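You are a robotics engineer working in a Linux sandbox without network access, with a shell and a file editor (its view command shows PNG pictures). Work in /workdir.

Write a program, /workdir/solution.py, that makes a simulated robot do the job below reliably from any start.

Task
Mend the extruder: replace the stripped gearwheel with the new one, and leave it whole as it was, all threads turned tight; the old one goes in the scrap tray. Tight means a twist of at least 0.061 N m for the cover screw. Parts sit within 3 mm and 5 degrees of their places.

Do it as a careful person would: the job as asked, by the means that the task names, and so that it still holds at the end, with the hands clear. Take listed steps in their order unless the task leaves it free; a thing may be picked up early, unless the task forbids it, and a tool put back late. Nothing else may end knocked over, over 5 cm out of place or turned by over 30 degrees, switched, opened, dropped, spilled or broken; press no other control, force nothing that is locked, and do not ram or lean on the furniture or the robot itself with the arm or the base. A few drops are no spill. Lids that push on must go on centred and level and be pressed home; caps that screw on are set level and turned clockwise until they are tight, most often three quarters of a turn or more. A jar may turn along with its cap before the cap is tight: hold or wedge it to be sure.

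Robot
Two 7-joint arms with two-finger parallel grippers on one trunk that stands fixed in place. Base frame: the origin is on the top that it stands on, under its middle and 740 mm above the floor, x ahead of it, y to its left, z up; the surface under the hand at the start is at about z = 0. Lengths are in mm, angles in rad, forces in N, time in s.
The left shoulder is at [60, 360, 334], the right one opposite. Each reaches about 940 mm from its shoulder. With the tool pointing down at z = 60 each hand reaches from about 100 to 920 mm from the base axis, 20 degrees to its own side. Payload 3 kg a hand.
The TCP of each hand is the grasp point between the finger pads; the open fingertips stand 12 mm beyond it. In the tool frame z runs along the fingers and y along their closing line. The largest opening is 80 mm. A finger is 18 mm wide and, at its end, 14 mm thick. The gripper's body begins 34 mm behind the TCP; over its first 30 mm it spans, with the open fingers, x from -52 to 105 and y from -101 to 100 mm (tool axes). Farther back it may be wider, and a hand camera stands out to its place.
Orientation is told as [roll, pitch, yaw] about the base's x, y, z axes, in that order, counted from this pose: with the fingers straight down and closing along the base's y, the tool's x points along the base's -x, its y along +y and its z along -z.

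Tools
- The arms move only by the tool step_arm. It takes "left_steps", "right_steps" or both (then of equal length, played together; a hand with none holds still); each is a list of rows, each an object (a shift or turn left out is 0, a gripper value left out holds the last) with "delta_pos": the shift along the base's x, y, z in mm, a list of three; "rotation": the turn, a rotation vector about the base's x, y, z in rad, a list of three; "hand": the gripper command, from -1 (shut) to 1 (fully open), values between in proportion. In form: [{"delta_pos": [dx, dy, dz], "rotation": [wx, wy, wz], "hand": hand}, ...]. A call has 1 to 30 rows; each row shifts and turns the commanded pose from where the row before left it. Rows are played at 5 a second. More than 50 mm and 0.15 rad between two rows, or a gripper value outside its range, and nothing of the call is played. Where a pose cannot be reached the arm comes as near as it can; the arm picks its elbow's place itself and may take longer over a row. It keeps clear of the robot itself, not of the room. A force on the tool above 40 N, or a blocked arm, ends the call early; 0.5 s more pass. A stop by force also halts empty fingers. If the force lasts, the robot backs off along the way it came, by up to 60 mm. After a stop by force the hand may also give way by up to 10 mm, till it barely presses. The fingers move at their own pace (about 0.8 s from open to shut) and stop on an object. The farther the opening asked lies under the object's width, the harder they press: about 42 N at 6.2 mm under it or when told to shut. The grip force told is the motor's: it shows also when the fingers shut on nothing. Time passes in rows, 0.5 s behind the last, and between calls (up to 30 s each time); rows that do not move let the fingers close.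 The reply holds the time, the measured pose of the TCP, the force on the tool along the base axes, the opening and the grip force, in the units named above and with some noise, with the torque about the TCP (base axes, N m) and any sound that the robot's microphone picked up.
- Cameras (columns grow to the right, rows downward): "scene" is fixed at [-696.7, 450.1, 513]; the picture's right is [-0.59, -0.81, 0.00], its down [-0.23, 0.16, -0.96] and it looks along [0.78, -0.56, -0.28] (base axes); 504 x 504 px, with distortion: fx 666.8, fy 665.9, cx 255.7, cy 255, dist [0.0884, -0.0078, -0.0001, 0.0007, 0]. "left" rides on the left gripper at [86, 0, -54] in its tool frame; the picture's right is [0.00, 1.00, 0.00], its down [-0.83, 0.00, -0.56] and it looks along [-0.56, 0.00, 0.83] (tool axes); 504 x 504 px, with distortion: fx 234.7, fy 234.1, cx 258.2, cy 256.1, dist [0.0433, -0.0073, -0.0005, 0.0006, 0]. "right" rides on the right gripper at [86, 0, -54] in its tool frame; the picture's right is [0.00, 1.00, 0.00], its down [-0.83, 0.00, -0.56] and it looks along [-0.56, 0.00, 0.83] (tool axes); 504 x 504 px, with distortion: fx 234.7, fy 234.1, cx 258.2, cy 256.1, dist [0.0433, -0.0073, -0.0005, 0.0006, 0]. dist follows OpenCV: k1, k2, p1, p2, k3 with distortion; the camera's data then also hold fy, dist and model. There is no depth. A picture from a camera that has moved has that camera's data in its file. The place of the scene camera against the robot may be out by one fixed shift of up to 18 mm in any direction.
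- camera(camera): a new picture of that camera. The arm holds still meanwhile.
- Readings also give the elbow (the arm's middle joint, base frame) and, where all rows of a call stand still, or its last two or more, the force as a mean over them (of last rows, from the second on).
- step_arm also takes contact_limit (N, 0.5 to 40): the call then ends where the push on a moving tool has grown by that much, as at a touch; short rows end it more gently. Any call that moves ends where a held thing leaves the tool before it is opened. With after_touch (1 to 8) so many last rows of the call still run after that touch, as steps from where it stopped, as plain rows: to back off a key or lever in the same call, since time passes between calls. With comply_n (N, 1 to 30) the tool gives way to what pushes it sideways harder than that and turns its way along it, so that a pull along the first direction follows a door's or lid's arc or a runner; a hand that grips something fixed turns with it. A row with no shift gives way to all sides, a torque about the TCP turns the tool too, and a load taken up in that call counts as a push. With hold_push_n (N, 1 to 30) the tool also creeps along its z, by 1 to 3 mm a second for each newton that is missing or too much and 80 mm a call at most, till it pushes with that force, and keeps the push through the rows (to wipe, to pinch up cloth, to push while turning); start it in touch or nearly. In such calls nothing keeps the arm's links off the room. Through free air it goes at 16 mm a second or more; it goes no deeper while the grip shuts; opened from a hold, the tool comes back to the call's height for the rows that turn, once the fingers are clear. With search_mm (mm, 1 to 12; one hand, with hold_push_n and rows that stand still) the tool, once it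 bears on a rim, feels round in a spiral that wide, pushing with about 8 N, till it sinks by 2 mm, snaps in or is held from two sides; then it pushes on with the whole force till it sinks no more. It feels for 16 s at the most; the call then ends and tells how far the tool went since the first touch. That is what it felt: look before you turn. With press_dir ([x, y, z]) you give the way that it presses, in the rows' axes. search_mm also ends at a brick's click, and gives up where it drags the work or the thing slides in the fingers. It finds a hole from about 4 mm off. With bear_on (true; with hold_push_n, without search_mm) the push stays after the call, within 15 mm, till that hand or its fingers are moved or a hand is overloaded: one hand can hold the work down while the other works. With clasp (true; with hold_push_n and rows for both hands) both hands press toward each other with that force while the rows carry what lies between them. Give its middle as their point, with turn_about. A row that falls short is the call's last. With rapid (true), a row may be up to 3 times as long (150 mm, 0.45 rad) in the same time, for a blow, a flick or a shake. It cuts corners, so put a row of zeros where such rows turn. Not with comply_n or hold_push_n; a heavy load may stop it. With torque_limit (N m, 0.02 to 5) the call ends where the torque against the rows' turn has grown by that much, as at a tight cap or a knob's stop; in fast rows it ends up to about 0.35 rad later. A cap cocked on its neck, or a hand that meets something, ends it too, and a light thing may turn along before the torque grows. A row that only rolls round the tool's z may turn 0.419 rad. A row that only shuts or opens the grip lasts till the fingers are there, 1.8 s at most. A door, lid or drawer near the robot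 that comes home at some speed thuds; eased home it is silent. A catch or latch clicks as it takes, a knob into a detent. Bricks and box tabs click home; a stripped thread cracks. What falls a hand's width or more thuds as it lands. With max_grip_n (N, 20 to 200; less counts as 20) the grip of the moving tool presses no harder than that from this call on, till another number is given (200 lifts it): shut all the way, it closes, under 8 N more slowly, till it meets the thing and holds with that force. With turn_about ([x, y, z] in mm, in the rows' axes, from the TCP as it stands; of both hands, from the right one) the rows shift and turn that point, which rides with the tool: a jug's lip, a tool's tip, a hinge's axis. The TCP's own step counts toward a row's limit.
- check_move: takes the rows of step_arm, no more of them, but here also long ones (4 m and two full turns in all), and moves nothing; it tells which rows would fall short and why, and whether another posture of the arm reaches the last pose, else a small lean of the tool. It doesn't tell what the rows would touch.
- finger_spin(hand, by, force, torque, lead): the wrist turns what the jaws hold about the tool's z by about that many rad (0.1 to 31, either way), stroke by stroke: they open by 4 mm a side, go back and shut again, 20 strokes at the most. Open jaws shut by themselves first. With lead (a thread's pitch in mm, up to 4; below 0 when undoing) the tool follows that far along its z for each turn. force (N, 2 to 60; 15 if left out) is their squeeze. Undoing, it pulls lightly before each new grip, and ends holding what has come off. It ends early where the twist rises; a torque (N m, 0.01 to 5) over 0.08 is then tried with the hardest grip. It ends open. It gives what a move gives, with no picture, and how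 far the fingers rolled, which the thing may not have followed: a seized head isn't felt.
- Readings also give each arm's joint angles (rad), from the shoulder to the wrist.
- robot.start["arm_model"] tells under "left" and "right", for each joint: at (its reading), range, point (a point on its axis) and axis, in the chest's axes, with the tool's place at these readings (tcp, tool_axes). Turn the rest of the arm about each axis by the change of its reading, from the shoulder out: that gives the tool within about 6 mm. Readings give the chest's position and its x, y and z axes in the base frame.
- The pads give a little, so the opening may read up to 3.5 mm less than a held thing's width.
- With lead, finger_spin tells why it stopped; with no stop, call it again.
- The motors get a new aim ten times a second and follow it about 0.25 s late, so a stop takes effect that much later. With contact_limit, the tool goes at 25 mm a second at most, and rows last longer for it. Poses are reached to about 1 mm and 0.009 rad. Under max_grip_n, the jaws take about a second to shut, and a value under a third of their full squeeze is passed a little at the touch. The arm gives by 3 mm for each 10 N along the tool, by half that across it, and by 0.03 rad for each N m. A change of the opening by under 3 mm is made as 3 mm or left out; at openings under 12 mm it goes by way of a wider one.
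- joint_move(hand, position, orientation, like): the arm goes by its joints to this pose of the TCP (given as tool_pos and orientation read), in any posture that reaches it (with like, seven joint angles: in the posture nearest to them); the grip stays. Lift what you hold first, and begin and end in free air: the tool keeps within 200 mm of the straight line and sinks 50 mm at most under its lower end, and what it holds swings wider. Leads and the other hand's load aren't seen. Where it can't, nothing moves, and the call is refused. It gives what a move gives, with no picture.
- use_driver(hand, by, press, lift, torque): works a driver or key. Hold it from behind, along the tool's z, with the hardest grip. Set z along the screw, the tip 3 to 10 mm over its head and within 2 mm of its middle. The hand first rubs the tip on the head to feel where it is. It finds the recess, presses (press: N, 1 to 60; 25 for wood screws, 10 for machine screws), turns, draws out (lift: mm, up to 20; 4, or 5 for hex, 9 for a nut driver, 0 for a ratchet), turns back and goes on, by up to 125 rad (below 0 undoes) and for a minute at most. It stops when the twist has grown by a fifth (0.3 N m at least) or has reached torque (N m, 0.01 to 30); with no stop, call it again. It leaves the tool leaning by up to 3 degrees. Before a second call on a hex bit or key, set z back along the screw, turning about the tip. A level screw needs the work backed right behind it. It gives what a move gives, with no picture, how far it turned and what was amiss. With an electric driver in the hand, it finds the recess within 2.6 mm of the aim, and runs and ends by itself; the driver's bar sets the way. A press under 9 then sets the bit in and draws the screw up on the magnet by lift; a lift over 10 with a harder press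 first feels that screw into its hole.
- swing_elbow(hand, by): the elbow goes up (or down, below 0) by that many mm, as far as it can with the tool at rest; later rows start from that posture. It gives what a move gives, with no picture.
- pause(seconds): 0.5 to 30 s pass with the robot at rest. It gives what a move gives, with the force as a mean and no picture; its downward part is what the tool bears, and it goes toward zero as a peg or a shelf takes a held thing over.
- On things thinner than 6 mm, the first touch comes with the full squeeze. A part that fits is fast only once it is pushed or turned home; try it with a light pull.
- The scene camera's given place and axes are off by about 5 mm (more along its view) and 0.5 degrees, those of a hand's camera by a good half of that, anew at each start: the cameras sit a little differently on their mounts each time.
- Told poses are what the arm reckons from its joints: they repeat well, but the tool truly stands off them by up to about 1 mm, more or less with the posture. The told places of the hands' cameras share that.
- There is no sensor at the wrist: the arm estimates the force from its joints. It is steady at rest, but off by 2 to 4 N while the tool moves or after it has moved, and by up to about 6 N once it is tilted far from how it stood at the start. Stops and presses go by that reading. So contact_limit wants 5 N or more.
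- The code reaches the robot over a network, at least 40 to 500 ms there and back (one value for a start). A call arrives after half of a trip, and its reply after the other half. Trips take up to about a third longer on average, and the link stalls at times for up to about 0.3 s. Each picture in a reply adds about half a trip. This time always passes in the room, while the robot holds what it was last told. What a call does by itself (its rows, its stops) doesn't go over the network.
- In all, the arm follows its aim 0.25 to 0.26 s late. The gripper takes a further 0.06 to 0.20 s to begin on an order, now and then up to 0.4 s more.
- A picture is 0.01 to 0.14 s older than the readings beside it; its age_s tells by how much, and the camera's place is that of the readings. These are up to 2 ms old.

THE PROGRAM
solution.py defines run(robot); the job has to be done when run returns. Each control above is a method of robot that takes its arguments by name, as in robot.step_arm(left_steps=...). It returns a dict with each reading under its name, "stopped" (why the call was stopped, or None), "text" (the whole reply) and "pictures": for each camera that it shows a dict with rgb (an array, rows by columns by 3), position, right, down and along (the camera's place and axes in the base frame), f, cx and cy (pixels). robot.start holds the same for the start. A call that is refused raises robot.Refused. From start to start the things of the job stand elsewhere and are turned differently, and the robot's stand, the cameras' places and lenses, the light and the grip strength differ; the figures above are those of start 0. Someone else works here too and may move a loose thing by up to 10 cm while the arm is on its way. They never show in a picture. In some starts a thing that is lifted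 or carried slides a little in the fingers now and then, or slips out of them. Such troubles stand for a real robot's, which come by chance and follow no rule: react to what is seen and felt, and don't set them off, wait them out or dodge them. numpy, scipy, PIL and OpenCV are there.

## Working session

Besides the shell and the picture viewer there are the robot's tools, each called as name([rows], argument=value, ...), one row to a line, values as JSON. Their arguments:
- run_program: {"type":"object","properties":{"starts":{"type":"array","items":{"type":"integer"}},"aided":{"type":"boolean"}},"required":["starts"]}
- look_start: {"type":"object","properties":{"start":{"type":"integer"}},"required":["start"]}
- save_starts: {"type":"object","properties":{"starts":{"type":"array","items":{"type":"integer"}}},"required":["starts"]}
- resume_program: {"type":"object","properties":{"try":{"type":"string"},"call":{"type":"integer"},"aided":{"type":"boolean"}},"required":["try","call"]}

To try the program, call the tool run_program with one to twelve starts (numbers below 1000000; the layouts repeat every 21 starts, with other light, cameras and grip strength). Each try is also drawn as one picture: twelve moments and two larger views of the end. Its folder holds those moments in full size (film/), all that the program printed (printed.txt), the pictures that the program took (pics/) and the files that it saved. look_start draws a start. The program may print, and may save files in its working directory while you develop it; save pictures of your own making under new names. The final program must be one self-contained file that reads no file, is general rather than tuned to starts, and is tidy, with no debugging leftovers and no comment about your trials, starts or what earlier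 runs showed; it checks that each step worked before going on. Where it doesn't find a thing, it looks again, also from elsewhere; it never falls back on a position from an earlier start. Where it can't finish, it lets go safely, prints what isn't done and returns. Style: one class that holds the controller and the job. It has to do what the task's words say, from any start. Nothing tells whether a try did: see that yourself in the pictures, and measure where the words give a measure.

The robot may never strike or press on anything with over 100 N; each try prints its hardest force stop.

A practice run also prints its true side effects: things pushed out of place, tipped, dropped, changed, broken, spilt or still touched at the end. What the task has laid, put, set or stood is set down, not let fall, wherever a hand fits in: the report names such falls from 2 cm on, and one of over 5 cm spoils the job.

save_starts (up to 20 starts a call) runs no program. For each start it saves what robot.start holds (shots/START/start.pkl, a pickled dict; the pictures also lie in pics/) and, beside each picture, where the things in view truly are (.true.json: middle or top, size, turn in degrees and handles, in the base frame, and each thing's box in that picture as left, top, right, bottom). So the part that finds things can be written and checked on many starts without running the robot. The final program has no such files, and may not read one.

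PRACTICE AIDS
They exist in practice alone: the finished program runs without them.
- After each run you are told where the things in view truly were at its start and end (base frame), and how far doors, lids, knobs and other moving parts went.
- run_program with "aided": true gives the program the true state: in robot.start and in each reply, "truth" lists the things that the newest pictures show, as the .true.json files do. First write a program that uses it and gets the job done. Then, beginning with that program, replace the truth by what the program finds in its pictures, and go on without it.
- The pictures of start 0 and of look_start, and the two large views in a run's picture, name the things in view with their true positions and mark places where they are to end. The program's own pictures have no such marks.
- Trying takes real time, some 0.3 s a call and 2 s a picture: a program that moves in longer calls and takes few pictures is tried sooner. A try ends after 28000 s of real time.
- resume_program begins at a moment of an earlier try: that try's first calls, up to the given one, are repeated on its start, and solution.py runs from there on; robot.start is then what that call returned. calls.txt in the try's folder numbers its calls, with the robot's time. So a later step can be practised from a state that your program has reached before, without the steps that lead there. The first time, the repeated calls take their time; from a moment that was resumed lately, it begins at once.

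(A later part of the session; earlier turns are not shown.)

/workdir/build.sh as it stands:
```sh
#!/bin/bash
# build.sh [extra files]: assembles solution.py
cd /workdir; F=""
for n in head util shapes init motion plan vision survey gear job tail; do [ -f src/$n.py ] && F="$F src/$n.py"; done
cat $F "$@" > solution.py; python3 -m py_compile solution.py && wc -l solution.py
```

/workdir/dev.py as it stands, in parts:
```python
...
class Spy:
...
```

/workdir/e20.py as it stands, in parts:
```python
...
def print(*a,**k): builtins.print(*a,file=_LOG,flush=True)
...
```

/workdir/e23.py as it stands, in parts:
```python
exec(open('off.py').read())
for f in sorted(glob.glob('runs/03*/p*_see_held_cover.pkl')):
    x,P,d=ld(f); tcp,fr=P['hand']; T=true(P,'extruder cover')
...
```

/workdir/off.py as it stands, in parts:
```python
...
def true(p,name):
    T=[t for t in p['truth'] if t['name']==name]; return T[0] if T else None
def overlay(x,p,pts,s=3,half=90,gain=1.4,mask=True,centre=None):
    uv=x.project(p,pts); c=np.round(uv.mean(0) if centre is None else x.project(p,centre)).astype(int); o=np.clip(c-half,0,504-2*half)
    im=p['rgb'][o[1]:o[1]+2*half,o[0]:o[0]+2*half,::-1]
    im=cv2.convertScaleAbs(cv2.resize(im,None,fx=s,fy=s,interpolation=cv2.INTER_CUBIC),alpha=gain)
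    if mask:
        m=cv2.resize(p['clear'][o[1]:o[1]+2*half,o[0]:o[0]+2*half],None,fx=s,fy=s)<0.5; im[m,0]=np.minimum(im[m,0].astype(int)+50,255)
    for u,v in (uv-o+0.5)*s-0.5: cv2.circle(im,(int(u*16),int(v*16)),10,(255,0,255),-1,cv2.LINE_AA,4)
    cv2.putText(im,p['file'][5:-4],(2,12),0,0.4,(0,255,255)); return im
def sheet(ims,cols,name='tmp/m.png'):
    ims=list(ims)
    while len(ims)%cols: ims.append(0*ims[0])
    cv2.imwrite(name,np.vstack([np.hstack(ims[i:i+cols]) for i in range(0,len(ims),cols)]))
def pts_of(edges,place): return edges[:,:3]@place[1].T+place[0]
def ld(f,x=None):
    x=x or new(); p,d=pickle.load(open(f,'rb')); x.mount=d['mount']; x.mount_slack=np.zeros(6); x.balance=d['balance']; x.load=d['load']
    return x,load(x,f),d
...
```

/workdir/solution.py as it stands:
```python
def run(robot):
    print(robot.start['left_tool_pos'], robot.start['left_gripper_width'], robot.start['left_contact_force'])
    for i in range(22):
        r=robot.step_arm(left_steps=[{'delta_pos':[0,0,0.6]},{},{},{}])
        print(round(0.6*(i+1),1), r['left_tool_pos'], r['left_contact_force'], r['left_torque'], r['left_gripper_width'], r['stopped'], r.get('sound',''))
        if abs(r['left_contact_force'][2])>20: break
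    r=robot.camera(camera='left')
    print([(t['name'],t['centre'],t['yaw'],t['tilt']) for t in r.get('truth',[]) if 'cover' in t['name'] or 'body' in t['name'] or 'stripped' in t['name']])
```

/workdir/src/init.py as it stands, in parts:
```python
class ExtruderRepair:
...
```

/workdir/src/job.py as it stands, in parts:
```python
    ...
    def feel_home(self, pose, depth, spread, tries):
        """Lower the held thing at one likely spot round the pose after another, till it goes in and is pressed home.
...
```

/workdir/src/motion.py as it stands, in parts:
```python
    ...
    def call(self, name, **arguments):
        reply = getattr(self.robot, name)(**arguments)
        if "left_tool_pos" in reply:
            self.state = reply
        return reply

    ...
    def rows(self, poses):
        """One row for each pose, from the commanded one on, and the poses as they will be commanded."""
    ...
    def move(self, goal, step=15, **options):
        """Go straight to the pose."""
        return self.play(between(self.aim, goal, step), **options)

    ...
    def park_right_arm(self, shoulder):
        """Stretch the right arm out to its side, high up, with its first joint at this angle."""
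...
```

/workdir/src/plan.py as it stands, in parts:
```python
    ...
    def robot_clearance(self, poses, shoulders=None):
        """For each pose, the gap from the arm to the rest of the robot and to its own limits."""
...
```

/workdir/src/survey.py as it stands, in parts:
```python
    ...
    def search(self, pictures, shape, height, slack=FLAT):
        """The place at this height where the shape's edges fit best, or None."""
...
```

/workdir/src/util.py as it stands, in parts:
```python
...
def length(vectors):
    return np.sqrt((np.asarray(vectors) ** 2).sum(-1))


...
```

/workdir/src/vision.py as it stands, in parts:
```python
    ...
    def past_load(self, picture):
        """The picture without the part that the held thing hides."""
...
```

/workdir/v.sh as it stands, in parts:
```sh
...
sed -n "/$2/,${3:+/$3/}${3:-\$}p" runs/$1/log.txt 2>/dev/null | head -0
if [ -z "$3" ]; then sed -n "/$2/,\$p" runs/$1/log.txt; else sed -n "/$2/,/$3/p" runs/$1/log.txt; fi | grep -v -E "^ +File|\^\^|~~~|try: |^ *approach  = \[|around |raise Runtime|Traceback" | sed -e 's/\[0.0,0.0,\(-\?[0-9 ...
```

View /workdir/tmp/m.png

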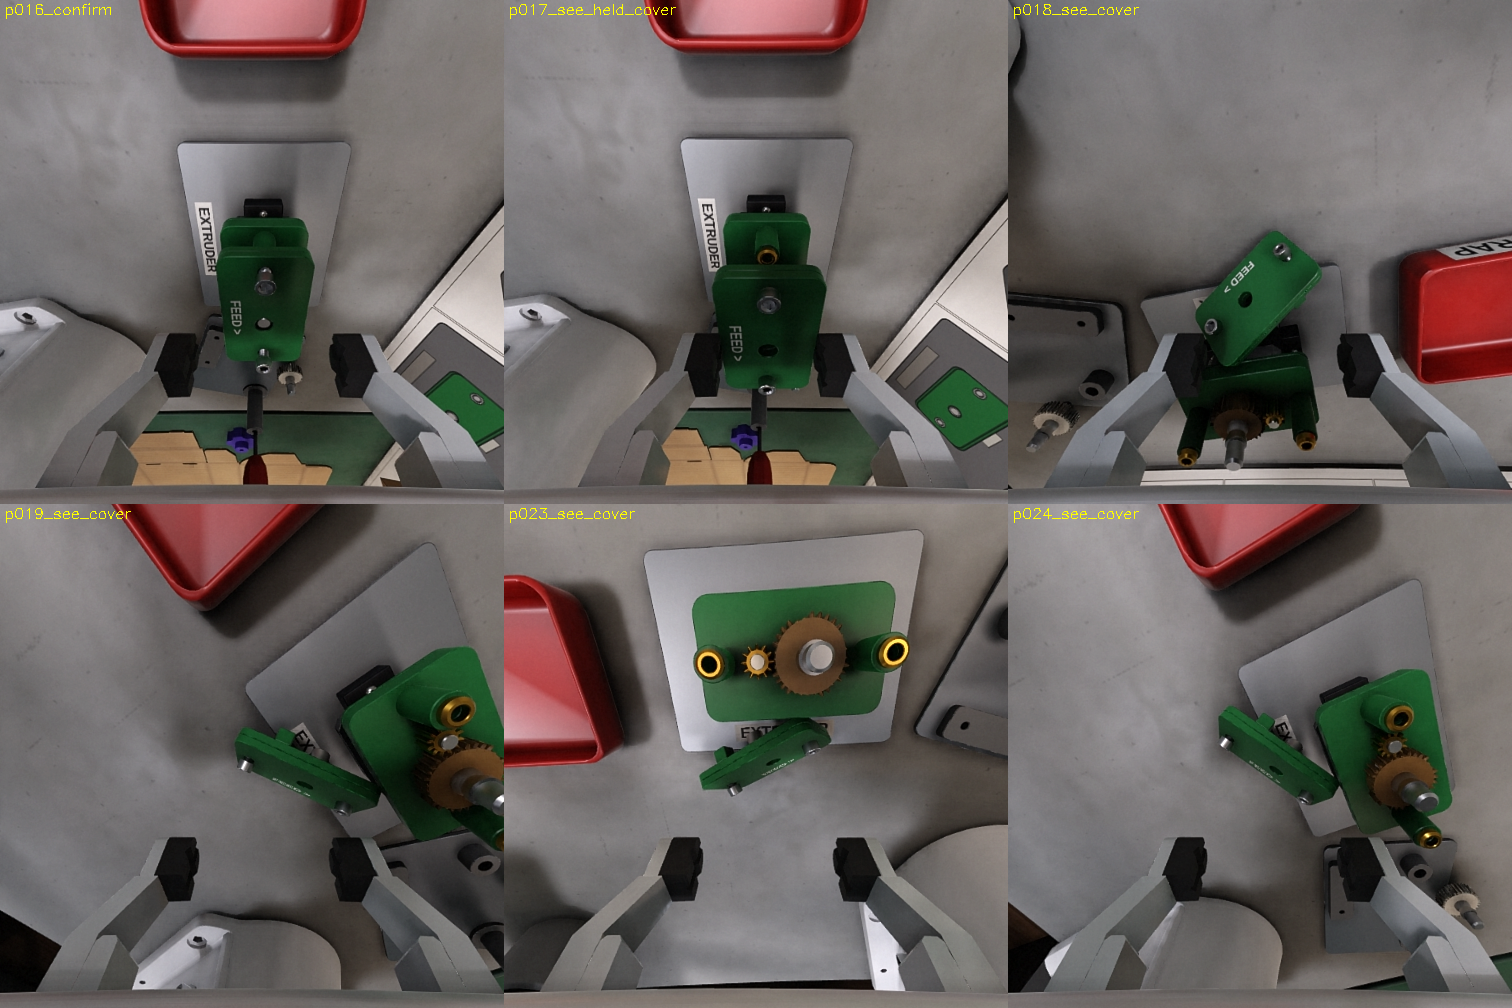

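```bash
cd /workdir; cat v.sh; grep -n -E 'new\[' runs/033_start66/log.txt | cut -c1-170 | head -5; sed -n '/> fit_new_gear/,$p' runs/033_start66/log.txt | grep -E 'pic|gear_spots|fit_gear|approach' | sed 's/  */ /g; s/call [0-9]* //' | cut -c1-190 | awk 'NR<60' | grep -v 'fit_gear.* 0\.[0-9]*)' ; sed -n '/> fit_new_gear/,$p' runs/033_start66/log.txt | grep -o "would fall short': .*" | sed 's/row [0-9]*//g; s/[0-9]\+ mm//g' | cut -c1-150 | sort | uniq -c | sort -rn | head
```

```text
#!/bin/bash
# v.sh run from-pattern [to-pattern] : compact log view
sed -n "/$2/,${3:+/$3/}${3:-\$}p" runs/$1/log.txt 2>/dev/null | head -0
if [ -z "$3" ]; then sed -n "/$2/,\$p" runs/$1/log.txt; else sed -n "/$2/,/$3/p" runs/$1/log.txt; fi | grep -v -E "^ +File|\^\^|~~~|try: |^ *approach  = \[|around |raise Runtime|Traceback" | sed -e 's/\[0.0,0.0,\(-\?[0-9.]*\)\]/\1/g; s/^ *//; s/ call [0-9]*//; s/  */ /g; s/-0\.0\b/0/g; s/\b0\.0\b/0/g' | cut -c1-${W:-170}
4:    pic1 call 6 t=10.2 [290.3,-60.0,380.7,0.0,0.45] w=79.9 new[39,-180,16]y84t0 cov[203,-155,70]y-90t0 scr[203,-128,75]y-90t0 scr[203,-182,75]y-90t0 old[203,-160,62]y-9
124:    pic29 call 195 t=489.8 [77.0,-163.4,53.1,0.4,0.6] w=37.1 new[-18,-239,14]y93t35
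 approach = [198.5,-144.21,110.05,-4.2,0.0] 
 pic28 t=302.5 [198.1,-144.3,109.3,-4.19,-0.0] w=37.1
 approach = [76.1,-163.89,53.04,0.4,0.6] cpu 186
 pic29 t=489.8 [77.0,-163.4,53.1,0.4,0.6] w=37.1 new[-18,-239,14]y93t35
 approach = [76.1,-163.89,53.04,0.4,0.6] 
 pic30 t=491.3 [76.0,-164.8,53.5,0.4,0.6] w=37.1
 pic31 t=502.5 [289.9,-60.3,380.3,-0.0,0.45] w=37.1
 pic32 t=505.0 [300.6,-299.6,345.0,-0.0,0.35] w=37.1
 pic33 t=510.9 [260.1,-179.9,380.6,-3.1,0.35] w=37.1
 gear_spots = ([-18.0,-240.0,11.0] [196.0,-4.0,11.0] [24.0,-182.0,11.0] [46.0,-180.0,11.0] [-30.0,28.0,11.0] [68.0,-184.0,11.0] [42.0,-4.0,11.0]) 
 approach = None cpu 154
 pic34 t=510.9 [260.1,-179.9,380.6,-3.1,0.35] w=37.1
 approach = None cpu 174
 pic35 t=510.9 [260.1,-179.9,380.6,-3.1,0.35] w=37.1
 approach = [174.31,-2.73,65.83,-3.2,0.2] 
 pic36 t=721.0 [173.9,-2.9,65.6,-3.2,0.2] w=37.1
 approach = [185.62,-3.39,69.05,-3.2,0.0] 
 pic37 t=722.8 [186.1,-3.3,69.4,-3.2,0.0] w=37.1
 fit_gear = (<[197.0,-5.6,2.9] [0.0,0.3,167.1]> 1.81) 
 approach = [164.82,-171.46,103.04,-2.8,0.6] 
 pic38 t=730.5 [164.8,-171.7,103.1,-2.8,0.6] w=37.1
 approach = [205.05,-157.16,119.96,-2.8,-0.2] 
 pic39 t=733.2 [204.7,-157.7,119.5,-2.8,-0.2] w=37.1
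 approach = [-17.47,-187.91,134.14,-3.0,0.6] cpu 58
 pic40 t=804.1 [-17.7,-188.1,133.9,-3.0,0.6] w=37.1
 approach = [82.56,-173.65,126.84,-3.0,-0.2] cpu 9
 pic41 t=822.1 [83.3,-173.4,126.9,-2.99,-0.2] w=37.1
 approach = [4.53,-185.91,134.14,-3.0,0.6] cpu 36
 pic42 t=876.6 [4.1,-185.6,134.4,-2.99,0.6] w=37.1
 approach = [104.56,-171.65,126.84,-3.0,-0.2] 
 pic43 t=885.7 [104.8,-171.3,126.4,-3.0,-0.2] w=37.1
 approach = [61.97,83.33,174.24,-2.6,-0.2] 
 pic44 t=900.6 [61.8,83.7,174.0,-2.6,-0.2] w=37.1
 approach = [61.97,83.33,174.24,-2.6,-0.2] 
 pic45 t=902.0 [61.8,83.6,174.0,-2.6,-0.2] w=37.1
 fit_gear = (<[-13.9,18.3,11.8] [0.0,44.4,143.7]> 1.19) 
 fit_gear = (<[-39.3,26.2,25.3] [180.0,63.8,161.9]> 1.21) 
 fit_gear = (<[-13.4,16.6,10.2] [0.0,66.7,163.9]> 1.20) 
      1 would fall short': ', 9, 10, 11, 12, 13, 14, 15, 16, 17, 18, 19, 20, 21, 22 (: the arm would meet the other arm; short by 25. and 0.017 rad; no clear 
      1 would fall short': ', 9, 10, 11, 12, 13, 14, 15, 16, 17, 18, 19, 20, 21 (: the arm would meet the other arm; short by 26. and 0.087 rad; another postu
      1 would fall short': ', 9, 10, 11, 12, 13, 14, 15, 16, 17, 18, 19, 20 (: the arm would meet the other arm; short by 35. and 0.052 rad; another posture o
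      1 would fall short': ', 9, 10 (: the arm would meet the other arm; short by 23. and 0.035 rad; another posture of the arm reaches the last pose)'}
      1 would fall short': ', 8, 9, 10, 11, 12, 13, 14, 15, 16, 17, 18, 19, 20, 21, 22, 23, 24, 25 (: the arm would meet the other arm; short by 24. and 0.227
      1 would fall short': ', 8, 9, 10, 11, 12, 13, 14, 15, 16, 17, 18, 19, 20, 21, 22, 23, 24, 25 (: the arm would meet the other arm; short by 21. and 0.07 
      1 would fall short': ', 8, 9, 10, 11, 12, 13, 14, 15, 16, 17, 18, 19, 20, 21, 22, 23, 24, 25 (: the arm would meet the other arm; short by 18. and 0.105
      1 would fall short': ', 8, 9, 10, 11, 12, 13, 14, 15, 16, 17, 18, 19, 20, 21 (: the arm would meet the other arm; short by 12. and 0.035 rad; another po
      1 would fall short': ', 8, 9, 10, 11, 12, 13, 14, 15, 16, 17, 18, 19, 20 (: the arm would meet the other arm; short by 13. and 0.052 rad; another postur
      1 would fall short': ', 8, 9, 10, 11, 12, 13, 14, 15, 16, 17, 18, 19 (: the arm would meet the other arm; short by 5. and 0.017 rad; another posture of 
```

```bash
cd /workdir; sed -n '/> fit_new_gear/,/> put_on_cover/p' runs/033_start52/log.txt | sed 's/  */ /g; s/call [0-9]* //' | grep -v -E 'fit_gear.* 0\.[0-9]*\)|brownness|^ fit =|around|joint_move' | sed "s/check_move {'left hand would fall short': /CM /; s/left hand out of reach, approached as far as the arm can/OOR/" | cut -c1-165 | head -90
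```

```text
> fit_new_gear t=405.6 
 approach = [248.96,-193.66,110.05,-4.2,0.0] 
 pic36 t=409.0 [248.8,-193.7,110.1,-4.2,0.0] w=37.0
 > find_gear t=409.0 (new gearwheel)
 ! t=424.0 CM 'row 20, 21, 22, 23, 24, 25, 26, 27, 28 (row 20: the arm would meet the other arm; short by 12.0 mm and 0.087 rad; another posture of the arm reaches t
 approach = [104.61,-135.27,60.42,-2.0,0.4] cpu 38
 pic37 t=458.4 [105.1,-135.5,59.8,-2.0,0.4] w=37.0 new[182,-46,14]y-125t36
 approach = [121.69,-127.41,65.83,-1.4,0.2] 
 pic38 t=460.8 [122.2,-127.7,66.1,-1.4,0.2] w=37.0 new[185,-38,14]y-125t36
 > survey t=460.8 
 pic39 t=472.2 [290.1,-60.2,380.0,-0.0,0.45] w=37.0 new[193,-18,14]y-124t36
 pic40 t=474.9 [299.5,-300.1,344.4,-0.0,0.35] w=37.0
 pic41 t=480.9 [259.8,-180.4,379.6,-3.1,0.35] w=37.0
 gear_spots = ([250.0,-52.0,11.0] [192.0,-18.0,11.0] [196.0,-42.0,11.0] [216.0,-254.0,11.0] [240.0,-332.0,11.0] [44.0,0.0,11.0] [292.0,-182.0,11.0]) 
 approach = [217.87,-50.12,60.42,-3.2,0.4] 
 pic42 t=486.7 [217.5,-50.1,60.5,-3.2,0.4] w=37.0
 approach = [239.62,-51.39,69.05,-3.2,0.0] 
 pic43 t=489.0 [240.0,-51.1,69.1,-3.2,-0.0] w=37.0
 fit_gear = (<[248.6,-55.0,3.4] [0.0,1.5,146.9]> 1.78) 
 approach = [171.72,18.05,53.04,-4.2,0.6] 
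 pic44 t=493.6 [171.8,17.9,53.7,-4.2,0.6] w=37.0
 approach = [186.9,-8.94,69.05,-4.2,0.0] 
 pic45 t=496.3 [187.0,-9.0,69.0,-4.21,-0.0] w=37.0
 fit_gear = (<[187.8,-25.9,2.2] [0.0,37.9,62.7]> 1.44) 
 approach = [190.79,-59.34,53.04,-1.6,0.6] 
 pic46 t=511.7 [190.8,-59.6,52.7,-1.6,0.6] w=37.0
 approach = [192.04,-16.66,69.96,-1.6,-0.2] 
 pic47 t=514.6 [192.0,-15.9,70.6,-1.6,-0.2] w=37.0
 fit_gear = (<[189.1,-26.2,2.6] [0.0,36.7,65.6]> 1.45) cpu 4
 > grip_gear t=514.6 
 approach = [191.77,-20.22,19.42,-3.25,-0.0] 
 pic48 t=535.6 [191.7,-20.1,47.3,-3.26,-0.0] w=42.9
 fit_gear = (<[189.1,-26.4,2.6] [0.0,36.7,65.6]> 1.66) 
 fit_gear = (<[189.1,-26.3,2.5] [-0.0,36.7,65.9]> 1.48) 
 lower ([191.76,-20.33,19.32,-3.25,-0.0]) = -0.62 
 hold = True 
 pic49 t=542.4 [191.8,-19.8,19.6,-3.25,0.0] w=24.0 new[193,-18,15]y-124t32
 fit_gear = (<[184.9,-26.6,0.7] [0.0,36.1,68.4]> 1.23) 
 sight_held_gear = [-4.45,10.07,-0.19,1.23] 
 grip_gear = True cpu 4
 > set_aside t=545.9 
 approach = [148.86,86.77,19.41,-0.41,0.22] 
 pic50 t=555.6 [149.1,86.8,43.5,-0.42,0.22] w=24.0 new[147,85,40]y33t29 old[249,-55,20]y114t0
 fit_gear = (<[149.1,94.9,25.9] [0.0,36.5,-96.1]> 1.61) 
 sight_held_gear = [-0.71,8.84,-0.0,1.61] 
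 ! t=562.4 step_arm {'stopped': "stopped in row 13 (left hand): touch"} [145.0, 87.3, 19.2] [-0.7, -2.3, 3.3]
 lower ([145.11,87.95,18.25,-0.58,0.03] 8 12) = 0.95 
 set_aside = <[145.5,95.5,3.2] [-14.4,31.9,-148.9]> cpu 4
 ! t=564.9 CM 'row 1 (row 1: joint 4 at its end (1 is at the shoulder); short by 7.0 mm and 0.0 rad; another posture of the arm reaches the last pose)'}
 approach = [280.25,-220.66,101.42,-0.6,0.4] 
 pic51 t=569.2 [279.7,-221.4,100.8,-0.6,0.4] w=42.9 new[142,85,14]y29t36
 > find_gear t=569.2 (new gearwheel)
 approach = [176.26,66.86,54.32,-0.6,0.6] 
 pic52 t=572.9 [176.4,66.9,53.8,-0.6,0.6] w=42.9
 ! t=572.9 CM "row 8 (row 8: the arm would meet the robot's body; short by 5.0 mm and 0.0 rad; another posture of the arm reaches the last pose)"}
 approach = [141.19,91.18,71.24,-0.8,-0.2] 
 pic53 t=577.1 [141.4,90.9,71.6,-0.8,-0.2] w=42.9
 fit_gear = (<[149.1,90.5,1.1] [0.0,35.1,-140.8]> 1.68) 
 > grip_gear t=577.1 
 approach = [144.84,87.04,18.06,0.68,0.1] 
 pic54 t=587.4 [145.1,87.0,46.2,0.69,0.1] w=42.9
 fit_gear = (<[149.2,91.4,1.1] [0.0,35.1,-140.8]> 1.82) 
 fit_gear = (<[148.9,91.0,1.7] [-0.0,35.1,-139.7]> 1.62) 
 lower ([144.73,87.39,18.67,0.68,0.1]) = -0.07 
 hold = True 
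 pic55 t=592.8 [144.7,87.4,18.6,0.69,0.1] w=24.2
 fit_gear = (<[147.7,90.0,2.4] [0.0,32.4,-140.7]> 2.14) 
 sight_held_gear = [1.21,7.04,-0.66,2.14] 
 grip_gear = True 
 > set_aside t=596.2 
 ! t=596.2 CM 'row 16, 17, 18, 19, 20, 21, 22, 23 (row 16: joint 3, 4 at its end (1 is at the shoulder); short by 2.0 mm and 0.087 rad; another posture of the arm re
 ! t=608.7 step_arm {'OOR': 'row 4 (row 4: joint 4, 6 at its end (1 is at the shoulder); short by 3.0 mm and 0.07 rad)'} [217.5, 63.3, 95.6] [1.1, -0.4, 2.3]
 ! t=608.7 CM 'row 2, 3, 4, 5, 7 (row 2: joint 3, 4, 6 at its end (1 is at the shoulder); short by 19.0 mm and 0.07 rad; another posture of the arm reaches the last 
 ! t=608.7 CM 'row 3, 4, 5, 6, 7, 8, 9 (row 3: joint 4, 6 at its end (1 is at the shoulder); short by 14.0 mm and 0.052 rad; another posture of the arm reaches the l
 ! t=608.7 CM "row 2, 19 (row 2: the arm would meet the robot's body; short by 17.0 mm and 0.035 rad; another posture of the arm reaches the last pose)"}
 ! t=608.7 CM "row 2, 5 (row 2: the arm would meet the robot's body; short by 23.0 mm and 0.052 rad; another posture of the arm reaches the last pose)"}
 ! t=608.7 CM "row 2, 16 (row 2: the arm would meet the robot's body; short by 16.0 mm and 0.105 rad; another posture of the arm reaches the last pose)"}
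 ! t=612.0 step_arm {'OOR': "row 2 (row 2: the arm would meet the robot's body; short by 10.0 mm and 0.087 rad)"} [220.7, 56.6, 110.4] [-0.5, -0.8, 2.9]
 ! t=612.0 CM "row 4 (row 4: the arm would meet the robot's body; short by 4.0 mm and 0.035 rad; another posture of the arm reaches the last pose)"}
 ! t=612.0 CM "row 4 (row 4: the arm would meet the robot's body; short by 15.0 mm and 0.209 rad; another posture of the arm reaches the last pose)"}
 ! t=612.0 CM "row 7 (row 7: the arm would meet the robot's body; short by 18.0 mm and 0.017 rad; another posture of the arm reaches the last pose)"}
 ! t=616.7 step_arm {'OOR': "row 7 (row 7: the arm would meet the robot's body; short by 6.0 mm and 0.087 rad)"} [253.0, 45.3, 94.9] [-0.5, -0.4, 3.6]
 approach = [155.18,94.07,17.02,-0.01,0.71] cpu 4
 pic56 t=623.7 [154.9,93.9,40.8,-0.01,0.71] w=24.0 new[147,94,33]y-10t2
 fit_gear = (<[147.9,93.9,18.3] [0.0,3.0,173.5]> 1.95) 
 sight_held_gear = [-1.76,13.69,-0.76,1.95] 
 ! t=629.4 step_arm {'stopped': "stopped in row 15 (left hand): touch"} [156.5, 93.8, 23.7] [1.3, -2.1, 2.1]
 lower ([155.85,93.85,23.89,-0.01,0.75] 8 12) = -0.19 
 set_aside = <[149.4,93.8,0.0] [-0.1,-3.6,-0.6]> cpu 6
 approach = [280.46,-221.06,101.42,-0.6,0.4] 
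```

```bash
cd /workdir; W=175 ./v.sh 033_start49 '> put_on_cover' '> tighten' | sed "s/step_arm {'stopped': .stopped in row [0-9]* (left hand): touch.}/T/" | grep -v '^pic.*w=[0-9.]*$' | head -64; ls runs/033_start49/*.pkl | sed 's/.*\/p0//; s/.pkl//' | tail -22 | tr '\n' ' '
```

```text
> put_on_cover t=390.7 
fit = (<[252.7,-153.6,78.3] -90.2> [0.44]) 
> survey t=408.0 
pic42 t=417.3 [299.5,-299.7,344.7,0,0.35] w=37.2 scr[177,94,13]y-46t0
pic43 t=423.6 [260.3,-179.8,379.6,-3.09,0.36] w=37.2 scr[123,93,13]y16t0
fit = (<[253.1,-153.2,78.3] 90.1> [0.76,0.61,0.5]) 
fit = (<[253.1,-153.2,78.3] -89.9> [0.76,0.61,0.5]) 
search = <[253.1,-153.2,78.3] -89.9> 
fit = (<[252.6,-153.7,78.3] -90.3> [0.83]) 
> find_cover t=428.7 
fit = (<[150.6,94.0,16.1] [-0.9,0.3,-179.2]> [0.83,0.71]) 
fit = (<[150.6,94.0,16.1] [0.8,-0.4,0.8]> [0.69,0.57]) 
> grip_cover t=437.6 
fit = (<[150.3,93.9,16.1] [-0.9,0.3,-179.0]> [0.66]) 
lower ([150.32,93.9,15.59,-3.12,0]) = 0.11 
hold = True 
grip_cover = True 
pic48 t=451.6 [252.5,-153.5,105.5,-1.56,0] w=39.4 cov[252,-153,98]y-90t0 scr[253,-127,103]y43t0 scr[253,-181,103]y105t0
fit = (<[252.5,-153.3,106.0] [-0.1,-0.5,-90.1]> [0.64]) 
fit = (<[252.5,-153.2,106.0] [0,-0.5,-90.1]> [0.64]) 
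> feel_home t=452.9 
! t=456.4 T [252.5, -153.8, 82.2] [-1.2, 0.7, -0.6]
lower ([252.52,-153.89,77.79,-1.56,0.01] 2 9) = 4.41 
! t=462.8 T [252.7, -154.8, 80.6] [-1.6, 0.4, 1.7]
lower ([252.53,-154.89,77.79,-1.56,0.01] 2 9) = 2.81 
! t=464.5 T [252.4, -154.9, 80.4] [-0.7, 1.0, 0.9]
! t=468.6 T [252.6, -153.1, 85.3] [0.6, -0.2, 1.9]
lower ([252.51,-152.69,77.79,-1.56,0.01] 2 9) = 7.51 
! t=472.3 T [253.7, -154.4, 85.3] [-1.8, -0.3, 1.2]
lower ([253.52,-154.08,77.79,-1.56,0.01] 2 9) = 7.51 
! t=476.0 T [251.6, -154.4, 85.2] [-0.7, 0.2, 0.1]
lower ([251.52,-154.1,77.79,-1.56,0.01] 2 9) = 7.41 
! t=479.7 T [251.5, -153.1, 85.3] [-0.8, -1.0, 1.1]
lower ([251.51,-153.1,77.79,-1.56,0.01] 2 9) = 7.51 
! t=483.2 T [253.6, -153.2, 85.1] [0.3, 0.8, 2.6]
lower ([253.51,-153.28,77.79,-1.56,0.01] 2 9) = 7.31 
! t=486.9 T [252.0, -152.7, 85.4] [-2.0, 0, 0.3]
lower ([252.3,-152.09,77.79,-1.56,0.01] 2 9) = 7.61 
! t=491.2 T [252.8, -156.0, 80.5] [-1.6, 0.4, 1.7]
lower ([253.13,-155.48,77.79,-1.56,0.01] 2 9) = 2.71 
! t=493.5 T [252.6, -155.7, 78.5] [-1.1, 1.2, 1.8]
feel_home = True 
> tighten_screws t=496.1 
40_look_for 41_survey 42_survey 43_survey 44_look_for 45_see_cover 46_see_cover 47_confirm 48_see_held_cover 49_confirm 50_see_screws 51_look_for 52_survey 53_survey 54_survey 55_look_for 56_see_screws 57_confirm 58_see_screws 59_confirm 60_confirm 61_see_screws 
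```

```bash
cd /workdir; cat > t3.py <<'E'
exec(open('off.py').read())
ims=[]
for r,ns in (('033_start49',(36,38,40,44)),('033_start57',(36,38,40,44))):
  for n in ns:
    f=glob.glob(f'runs/{r}/p{n:03d}_*.pkl')[0]; x,p,d=ld(f); e=d['extruder']
    im=overlay(x,p,pts_of(OPEN_EXTRUDER.edges,e)[::3],s=2,half=95,gain=1.2); g=true(p,'gearwheel')
    cv2.putText(im,str(g and (g['centre'],g['tilt'])),(2,30),0,0.45,(0,255,255)); ims.append(im)
sheet(ims,4)
E
python3 t3.py
```

```text
(no output)
```

View /workdir/tmp/m.png

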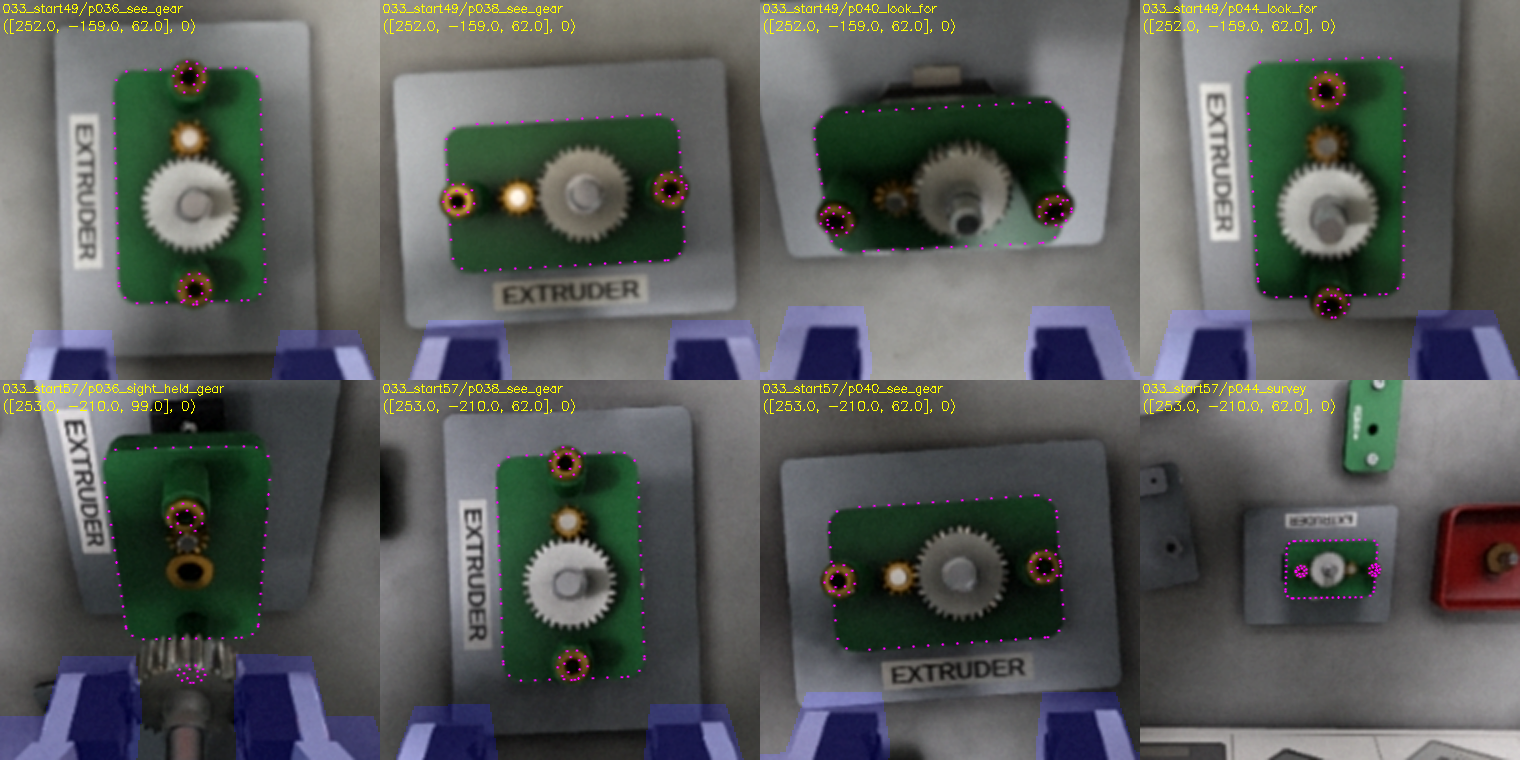

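```bash
cd /workdir; cat > t4.py <<'E'
exec(open('off.py').read())
import re
ims=[]
for r in sorted(glob.glob('runs/02[89]*')+glob.glob('runs/03[0-3]*')):
    fs=sorted(glob.glob(r+'/p*_see_held_cover.pkl'))
    if not fs: continue
    log=open(r+'/log.txt').read()
    for f in fs:
        x,p,d=ld(f); e=d['extruder']; tcp=p['hand'][0]
        if length(tcp-e[0]-28*UP)>12: continue
        n=int(f.split('/p')[-1][:3]); after=log[log.index(f'pic{n} '):]
        m=re.search(r'> feel_home(.*?)feel_home = True',after[:4000],re.S) if '> feel_home' in after[:420] else None
        q=x.past_load(p); (o,a),s=x.fit([q],OPEN_EXTRUDER.edges,e,[3,3,0,0,0,0.03],9); (o2,_),s2=x.fit([q],OPEN_EXTRUDER.edges,(e[0]-28*UP,e[1]),[3,3,0,0,0,0.03],9)
        t=''
        if m:
            ends=re.findall(r'\} \[([-\d., ]+)\] \[',m[1]); end=np.array(eval(ends[-1])); (c,_),_=x.fit([p],COVER.edges,(tcp+p['hand'][1]@d['held'][0],p['hand'][1]@d['held'][1]),[1,1,.4,.02,.02,.01],6)
            t=f'felt {(end+c-tcp-e[0])[:2].round(1)} pokes {m[1].count("lower")}'
        print(r[5:],n,'hover',(o-e[0])[:2].round(1),s.round(2),'| if lifted',(o2-e[0])[:2].round(1),s2.round(2),t)
        if len(ims)<8 and m: ims.append(overlay(x,q,pts_of(OPEN_EXTRUDER.edges,(o,a))[::2],s=2,half=95,gain=1.5))
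sheet(ims,4)
E
python3 t4.py
```

```text
028_start1 23 hover [0.1 0.7] [0.79] | if lifted [-5.4  1.7] [0.2] 
028_start1 61 hover [0.  1.6] [0.8] | if lifted [-3.9  7.3] [0.21] 
028_start6 23 hover [0.1 0.8] [0.67] | if lifted [5.7 1.6] [0.21] 
030_start13 17 hover [0.6 0.6] [0.68] | if lifted [-5.1  1.1] [0.16] 
030_start13 41 hover [0.2 0.8] [0.69] | if lifted [-5.6  1.4] [0.23] 
030_start17 17 hover [-0.   1.1] [0.7] | if lifted [5.2 2.2] [0.22] 
030_start17 58 hover [0.  1.1] [0.57] | if lifted [5.  2.2] [0.17] 
030_start2 24 hover [-0.2 -0.2] [0.45] | if lifted [5.6 4.1] [0.05] 
030_start2 48 hover [-0.1 -0.1] [0.45] | if lifted [4.  8.1] [0.07] 
030_start9 17 hover [1.1 0.6] [0.72] | if lifted [-4.5  1.6] [0.22] 
030_start9 41 hover [0.2 0.7] [0.76] | if lifted [-5.7  1.7] [0.24] 
033_start49 17 hover [0.7 0.4] [0.74] | if lifted [-4.2  1.3] [0.22] 
033_start49 48 hover [0.2 0.9] [0.5] | if lifted [-4.4  5.7] [0.16] 
033_start52 25 hover [0.4 0.8] [0.76] | if lifted [-3.9  7.7] [0.22] 
033_start52 75 hover [-0.1  0.8] [0.64] | if lifted [-4.9  1.4] [0.2] 
033_start53 17 hover [0.3 0.6] [0.76] | if lifted [-4.4  7.7] [0.21] 
033_start53 42 hover [0.1 1. ] [0.7] | if lifted [-4.9  2.1] [0.21] 
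033_start56 17 hover [-0.5  0.1] [0.69] | if lifted [-5.9  1. ] [0.19] 
033_start57 17 hover [0.9 0.4] [0.76] | if lifted [-4.9  5.1] [0.24] 
033_start57 50 hover [0.2 1.3] [0.7] | if lifted [5.1 2. ] [0.24] 
033_start66 17 hover [0.6 0.7] [0.76] | if lifted [-4.9  1.1] [0.21] Traceback (most recent call last):
  File "/workdir/t4.py", line 20, in <module>
    sheet(ims,4)
    ~~~~~^^^^^^^
  File "<string>", line 29, in sheet
    return _nx.concatenate(arrs, 0, dtype=dtype, casting=casting)
           ~~~~~~~~~~~~~~~^^^^^^^^^^^^^^^^^^^^^^^^^^^^^^^^^^^^^^^
ValueError: need at least one array to concatenate
```

View /workdir/tmp/m.png

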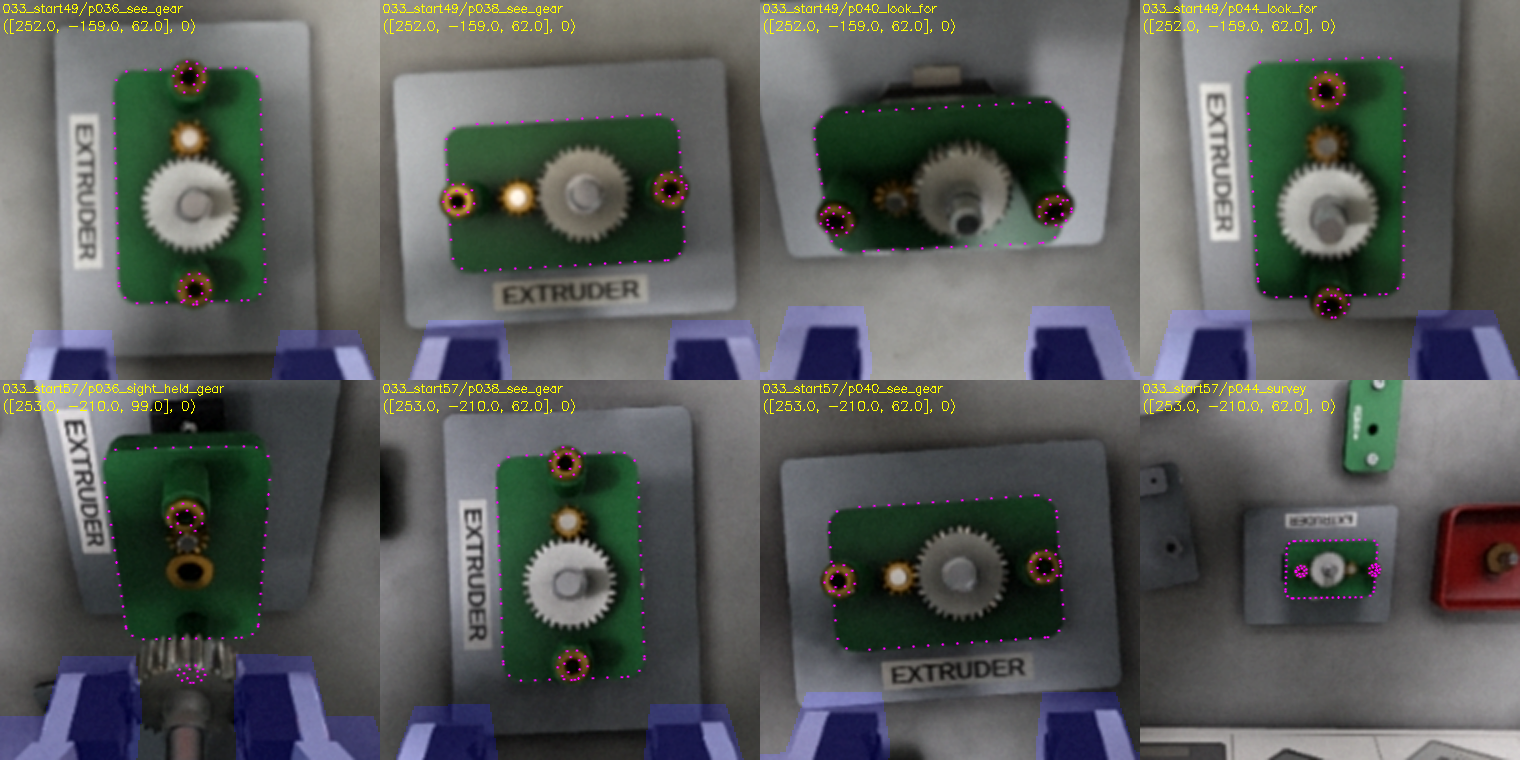

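```bash
cd /workdir; cat > x2.py <<'E'
def run(robot):
    x=ExtruderRepair(Spy(robot)); rs=np.random.default_rng(int(robot.start['pictures']['left']['f']*100)); out=[]
    global log
    say=log; log=lambda *a:None
    try:
        lift = (450 - x.state["right_tool_pos"][2]) / 6
        x.call("step_arm", right_steps=[{"delta_pos": [0, 0, lift]}] * 6)
        x.move(np.r_[x.aim[:2], 380, x.aim[3:]]); x.opening=37
        for sh in rs.permutation([0.4,0.0,0.8,-0.4])[:3]:
            x.move(np.r_[270,-60,300,x.aim[3],0]); x.park_right_arm(sh)
            yaws=np.array([0.3,-0.8,-1.9,-3.0,-4.1])+rs.uniform(-.3,.3)
            for yaw in (yaws if x.aim[3]>-2 else yaws[::-1]):
                why=x.move(np.r_[235,-160,260,yaw,0],step=18)
                say(sh,yaw,why,x.state['left_elbow'],x.state['left_joint angles'])
                G=rs.uniform([-70,-330,20,yaw-1.0,-0.5],[190,0,170,yaw+1.0,0.85],(3000,5))
                G=G[x.robot_clearance(G)>-8]; n=0
                for g in G:
                    P=x.aim+(g-x.aim)*np.arange(1,31)[:,None]/30
                    if x.robot_clearance(P).min()<-12: continue
                    rep=robot.check_move(left_steps=x.rows(P)[0]).get("left hand would fall short")
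                    out.append((x.state['right_joint angles'],x.state['left_joint angles'],x.aim.copy(),g,rep)); n+=1
                    if n>=45: break
    except Exception: say(traceback.format_exc())
    pickle.dump(out,open('probe.pkl','wb')); say('END',len(out))
E
./build.sh dev.py x2.py
```

```text
1632 solution.py
```

run_program(starts=[3,24,45,66], aided=true)

```text
start 3: the program ran to its end; ended at 387 s after 698 calls; force stops 0; side effects: none; picture: runs/035_start3/film.png
truly, at the start (base frame, mm): gearwheel middle [39.0, -180.0, 16.0], turned 84.0 degrees; extruder cover middle [203.0, -155.0, 70.0], turned -90.0 degrees; scrap top [198.0, -5.0, 4.0], turned -90.0 degrees; red hex driver middle [265.0, -379.0, 78.0], turned -85.0 degrees; mailer leaflet middle [504.0, -710.0, 133.0], turned -90.0 degrees; extruder leaflet middle [450.0, -171.0, 133.0], turned -87.0 degrees; blue hex driver middle [313.0, 140.0, 83.0], turned -90.0 degrees; brown mailer tuck flap middle [310.0, -710.0, 2.0], turned to -0.0 degrees (shut 90.0, open 0.0); tool stand middle [227.0, -336.0, 23.0], turned -85.0 degrees
truly, at the end (base frame, mm): gearwheel middle [39.0, -180.0, 16.0], turned 84.0 degrees; extruder cover middle [203.0, -155.0, 70.0], turned -90.0 degrees; scrap top [198.0, -5.0, 4.0], turned -90.0 degrees; extruder body middle [203.0, -155.0, 37.0], turned -90.0 degrees; red hex driver middle [265.0, -379.0, 78.0], turned -85.0 degrees; extruder leaflet middle [450.0, -171.0, 133.0], turned -87.0 degrees; scrap tray middle [198.0, -5.0, 13.0], turned -90.0 degrees; tool stand middle [227.0, -336.0, 23.0], turned -85.0 degrees; fan grille middle [208.0, 155.0, 16.0], turned -90.0 degrees
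truly, parts that move: brown mailer tuck flap turns from 90 (shut) to 0 (open) degrees: -0 at the start, -0 to -0 on the way, -0 at the end

start 24: the program ran to its end; ended at 354 s after 698 calls; force stops 0; side effects: none; picture: runs/035_start24/film.png
truly, at the start (base frame, mm): extruder cover middle [203.0, -155.0, 70.0], turned -90.0 degrees; cover screw middle [203.0, -128.0, 75.0], turned -90.0 degrees; stripped gearwheel middle [203.0, -160.0, 62.0], turned -90.0 degrees; scrap top [198.0, -5.0, 4.0], turned -90.0 degrees; extruder leaflet middle [450.0, -171.0, 133.0], turned -87.0 degrees; red hex driver middle [265.0, -379.0, 78.0], turned -85.0 degrees; mailer leaflet middle [504.0, -710.0, 133.0], turned -90.0 degrees; blue hex driver middle [313.0, 140.0, 83.0], turned -90.0 degrees; brown mailer left lid wing middle [226.0, -602.0, 2.0], turned to 0.0 degrees (shut 90.0, open 0.0); brown mailer tuck flap middle [310.0, -710.0, 2.0], turned to -0.0 degrees (shut 90.0, open 0.0); tool stand middle [227.0, -336.0, 23.0], turned -85.0 degrees; brown mailer lid middle [225.0, -710.0, 2.0], turned to -0.0 degrees (shut 90.0, open 0.0); extruder body middle [203.0, -155.0, 37.0], turned -90.0 degrees
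truly, at the end (base frame, mm): extruder cover middle [203.0, -155.0, 70.0], turned -90.0 degrees; cover screw middle [203.0, -128.0, 75.0], turned -90.0 degrees; stripped gearwheel middle [203.0, -160.0, 62.0], turned -90.0 degrees; scrap top [198.0, -5.0, 4.0], turned -90.0 degrees; extruder body middle [203.0, -155.0, 37.0], turned -90.0 degrees; extruder leaflet middle [450.0, -171.0, 133.0], turned -87.0 degrees; scrap tray middle [198.0, -5.0, 13.0], turned -90.0 degrees; tool stand middle [227.0, -336.0, 23.0], turned -85.0 degrees; blue hex driver middle [313.0, 140.0, 83.0], turned -90.0 degrees; fan grille middle [208.0, 155.0, 16.0], turned -90.0 degrees
truly, parts that move: brown mailer left lid wing turns from 90 (shut) to 0 (open) degrees: 0 at the start, 0 to 0 on the way, 0 at the end; brown mailer tuck flap turns from 90 (shut) to 0 (open) degrees: -0 at the start, -0 to -0 on the way, -0 at the end; brown mailer lid turns from 90 (shut) to 0 (open) degrees: -0 at the start, -0 to -0 on the way, -0 at the end; brown mailer right inner wall turns from 90 (shut) to 0 (open) degrees: 0 at the start, 0 to 0 on the way, 0 at the end; brown mailer right wall top turns from 90 (shut) to 0 (open) degrees: 0 at the start, 0 to 0 on the way, 0 at the end; brown mailer right outer wall turns from 90 (shut) to 0 (open) degrees: 0 at the start, 0 to 0 on the way, 0 at the end; brown mailer right front ear turns from 90 (shut) to 0 (open) degrees: -0 at the start, -0 to -0 on the way, -0 at the end

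start 45: the program ran to its end; ended at 155 s after 698 calls; force stops 0; side effects: none; picture: runs/035_start45/film.png
truly, at the start (base frame, mm): gearwheel middle [39.0, -180.0, 16.0], turned 84.0 degrees; extruder cover middle [203.0, -155.0, 70.0], turned -90.0 degrees; stripped gearwheel middle [203.0, -160.0, 62.0], turned -90.0 degrees; extruder leaflet middle [450.0, -171.0, 133.0], turned -87.0 degrees; red hex driver middle [265.0, -379.0, 78.0], turned -85.0 degrees; light switch rocker middle [684.0, -700.0, 453.0], turned to 7.0 degrees (shut -7.0, open 7.0); mailer leaflet middle [504.0, -710.0, 133.0], turned -90.0 degrees; brown mailer left lid wing middle [226.0, -602.0, 2.0], turned to 0.0 degrees (shut 90.0, open 0.0); brown mailer tuck flap middle [310.0, -710.0, 2.0], turned to -0.0 degrees (shut 90.0, open 0.0); tool stand middle [227.0, -336.0, 23.0], turned -85.0 degrees; scrap tray middle [198.0, -5.0, 13.0], turned -90.0 degrees; extruder body middle [203.0, -155.0, 37.0], turned -90.0 degrees
truly, at the end (base frame, mm): gearwheel middle [39.0, -180.0, 16.0], turned 84.0 degrees; extruder cover middle [203.0, -155.0, 70.0], turned -90.0 degrees; stripped gearwheel middle [203.0, -160.0, 62.0], turned -90.0 degrees; extruder body middle [203.0, -155.0, 37.0], turned -90.0 degrees; red hex driver middle [265.0, -379.0, 78.0], turned -85.0 degrees; extruder leaflet middle [450.0, -171.0, 133.0], turned -87.0 degrees; scrap tray middle [198.0, -5.0, 13.0], turned -90.0 degrees; tool stand middle [227.0, -336.0, 23.0], turned -85.0 degrees; fan grille middle [208.0, 155.0, 16.0], turned -90.0 degrees
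truly, parts that move: light switch rocker turns from -7 (shut) to 7 (open) degrees: 7 at the start, 7 to 7 on the way, 7 at the end; brown mailer left lid wing turns from 90 (shut) to 0 (open) degrees: 0 at the start, 0 to 0 on the way, 0 at the end; brown mailer tuck flap turns from 90 (shut) to 0 (open) degrees: -0 at the start, -0 to -0 on the way, -0 at the end; brown mailer right inner wall turns from 90 (shut) to 0 (open) degrees: 0 at the start, 0 to 0 on the way, 0 at the end; brown mailer right wall top turns from 90 (shut) to 0 (open) degrees: 0 at the start, 0 to 0 on the way, 0 at the end; brown mailer right outer wall turns from 90 (shut) to 0 (open) degrees: 0 at the start, 0 to 0 on the way, 0 at the end; brown mailer right front ear turns from 90 (shut) to 0 (open) degrees: -0 at the start, -0 to -0 on the way, -0 at the end; brown mailer right back ear turns from 90 (shut) to 0 (open) degrees: 0 at the start, 0 to 0 on the way, 0 at the end

start 66: the program ran to its end; ended at 125 s after 698 calls; force stops 0; side effects: none; picture: runs/035_start66/film.png
truly, at the start (base frame, mm): gearwheel middle [39.0, -180.0, 16.0], turned 84.0 degrees; extruder cover middle [203.0, -155.0, 70.0], turned -90.0 degrees; scrap top [198.0, -5.0, 4.0], turned -90.0 degrees; mailer leaflet middle [504.0, -710.0, 133.0], turned -90.0 degrees; red hex driver middle [265.0, -379.0, 78.0], turned -85.0 degrees; extruder leaflet middle [450.0, -171.0, 133.0], turned -87.0 degrees; brown mailer tuck flap middle [310.0, -710.0, 2.0], turned to -0.0 degrees (shut 90.0, open 0.0); brown mailer left lid wing middle [226.0, -602.0, 2.0], turned to 0.0 degrees (shut 90.0, open 0.0); brown mailer lid middle [225.0, -710.0, 2.0], turned to -0.0 degrees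 (shut 90.0, open 0.0); blue hex driver middle [313.0, 140.0, 83.0], turned -90.0 degrees; tool stand middle [227.0, -336.0, 23.0], turned -85.0 degrees; brown mailer right lid wing middle [226.0, -818.0, 2.0], turned to 0.0 degrees (shut 90.0, open 0.0); brown mailer left outer wall middle [45.0, -582.0, 2.0], turned to 0.0 degrees (shut 90.0, open 0.0)
truly, at the end (base frame, mm): gearwheel middle [39.0, -180.0, 16.0], turned 84.0 degrees; extruder cover middle [203.0, -155.0, 70.0], turned -90.0 degrees; scrap top [198.0, -5.0, 4.0], turned -90.0 degrees; extruder body middle [203.0, -155.0, 37.0], turned -90.0 degrees; red hex driver middle [265.0, -379.0, 78.0], turned -85.0 degrees; extruder leaflet middle [450.0, -171.0, 133.0], turned -87.0 degrees; scrap tray middle [198.0, -5.0, 13.0], turned -90.0 degrees; tool stand middle [227.0, -336.0, 23.0], turned -85.0 degrees; blue hex driver middle [313.0, 140.0, 83.0], turned -90.0 degrees; fan grille middle [208.0, 155.0, 16.0], turned -90.0 degrees
truly, parts that move: brown mailer tuck flap turns from 90 (shut) to 0 (open) degrees: -0 at the start, -0 to -0 on the way, -0 at the end; brown mailer left lid wing turns from 90 (shut) to 0 (open) degrees: 0 at the start, 0 to 0 on the way, 0 at the end; brown mailer lid turns from 90 (shut) to 0 (open) degrees: -0 at the start, -0 to -0 on the way, -0 at the end; brown mailer right lid wing turns from 90 (shut) to 0 (open) degrees: 0 at the start, 0 to 0 on the way, 0 at the end; brown mailer left outer wall turns from 90 (shut) to 0 (open) degrees: 0 at the start, 0 to 0 on the way, 0 at the end; brown mailer right front ear turns from 90 (shut) to 0 (open) degrees: -0 at the start, -0 to -0 on the way, -0 at the end
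```

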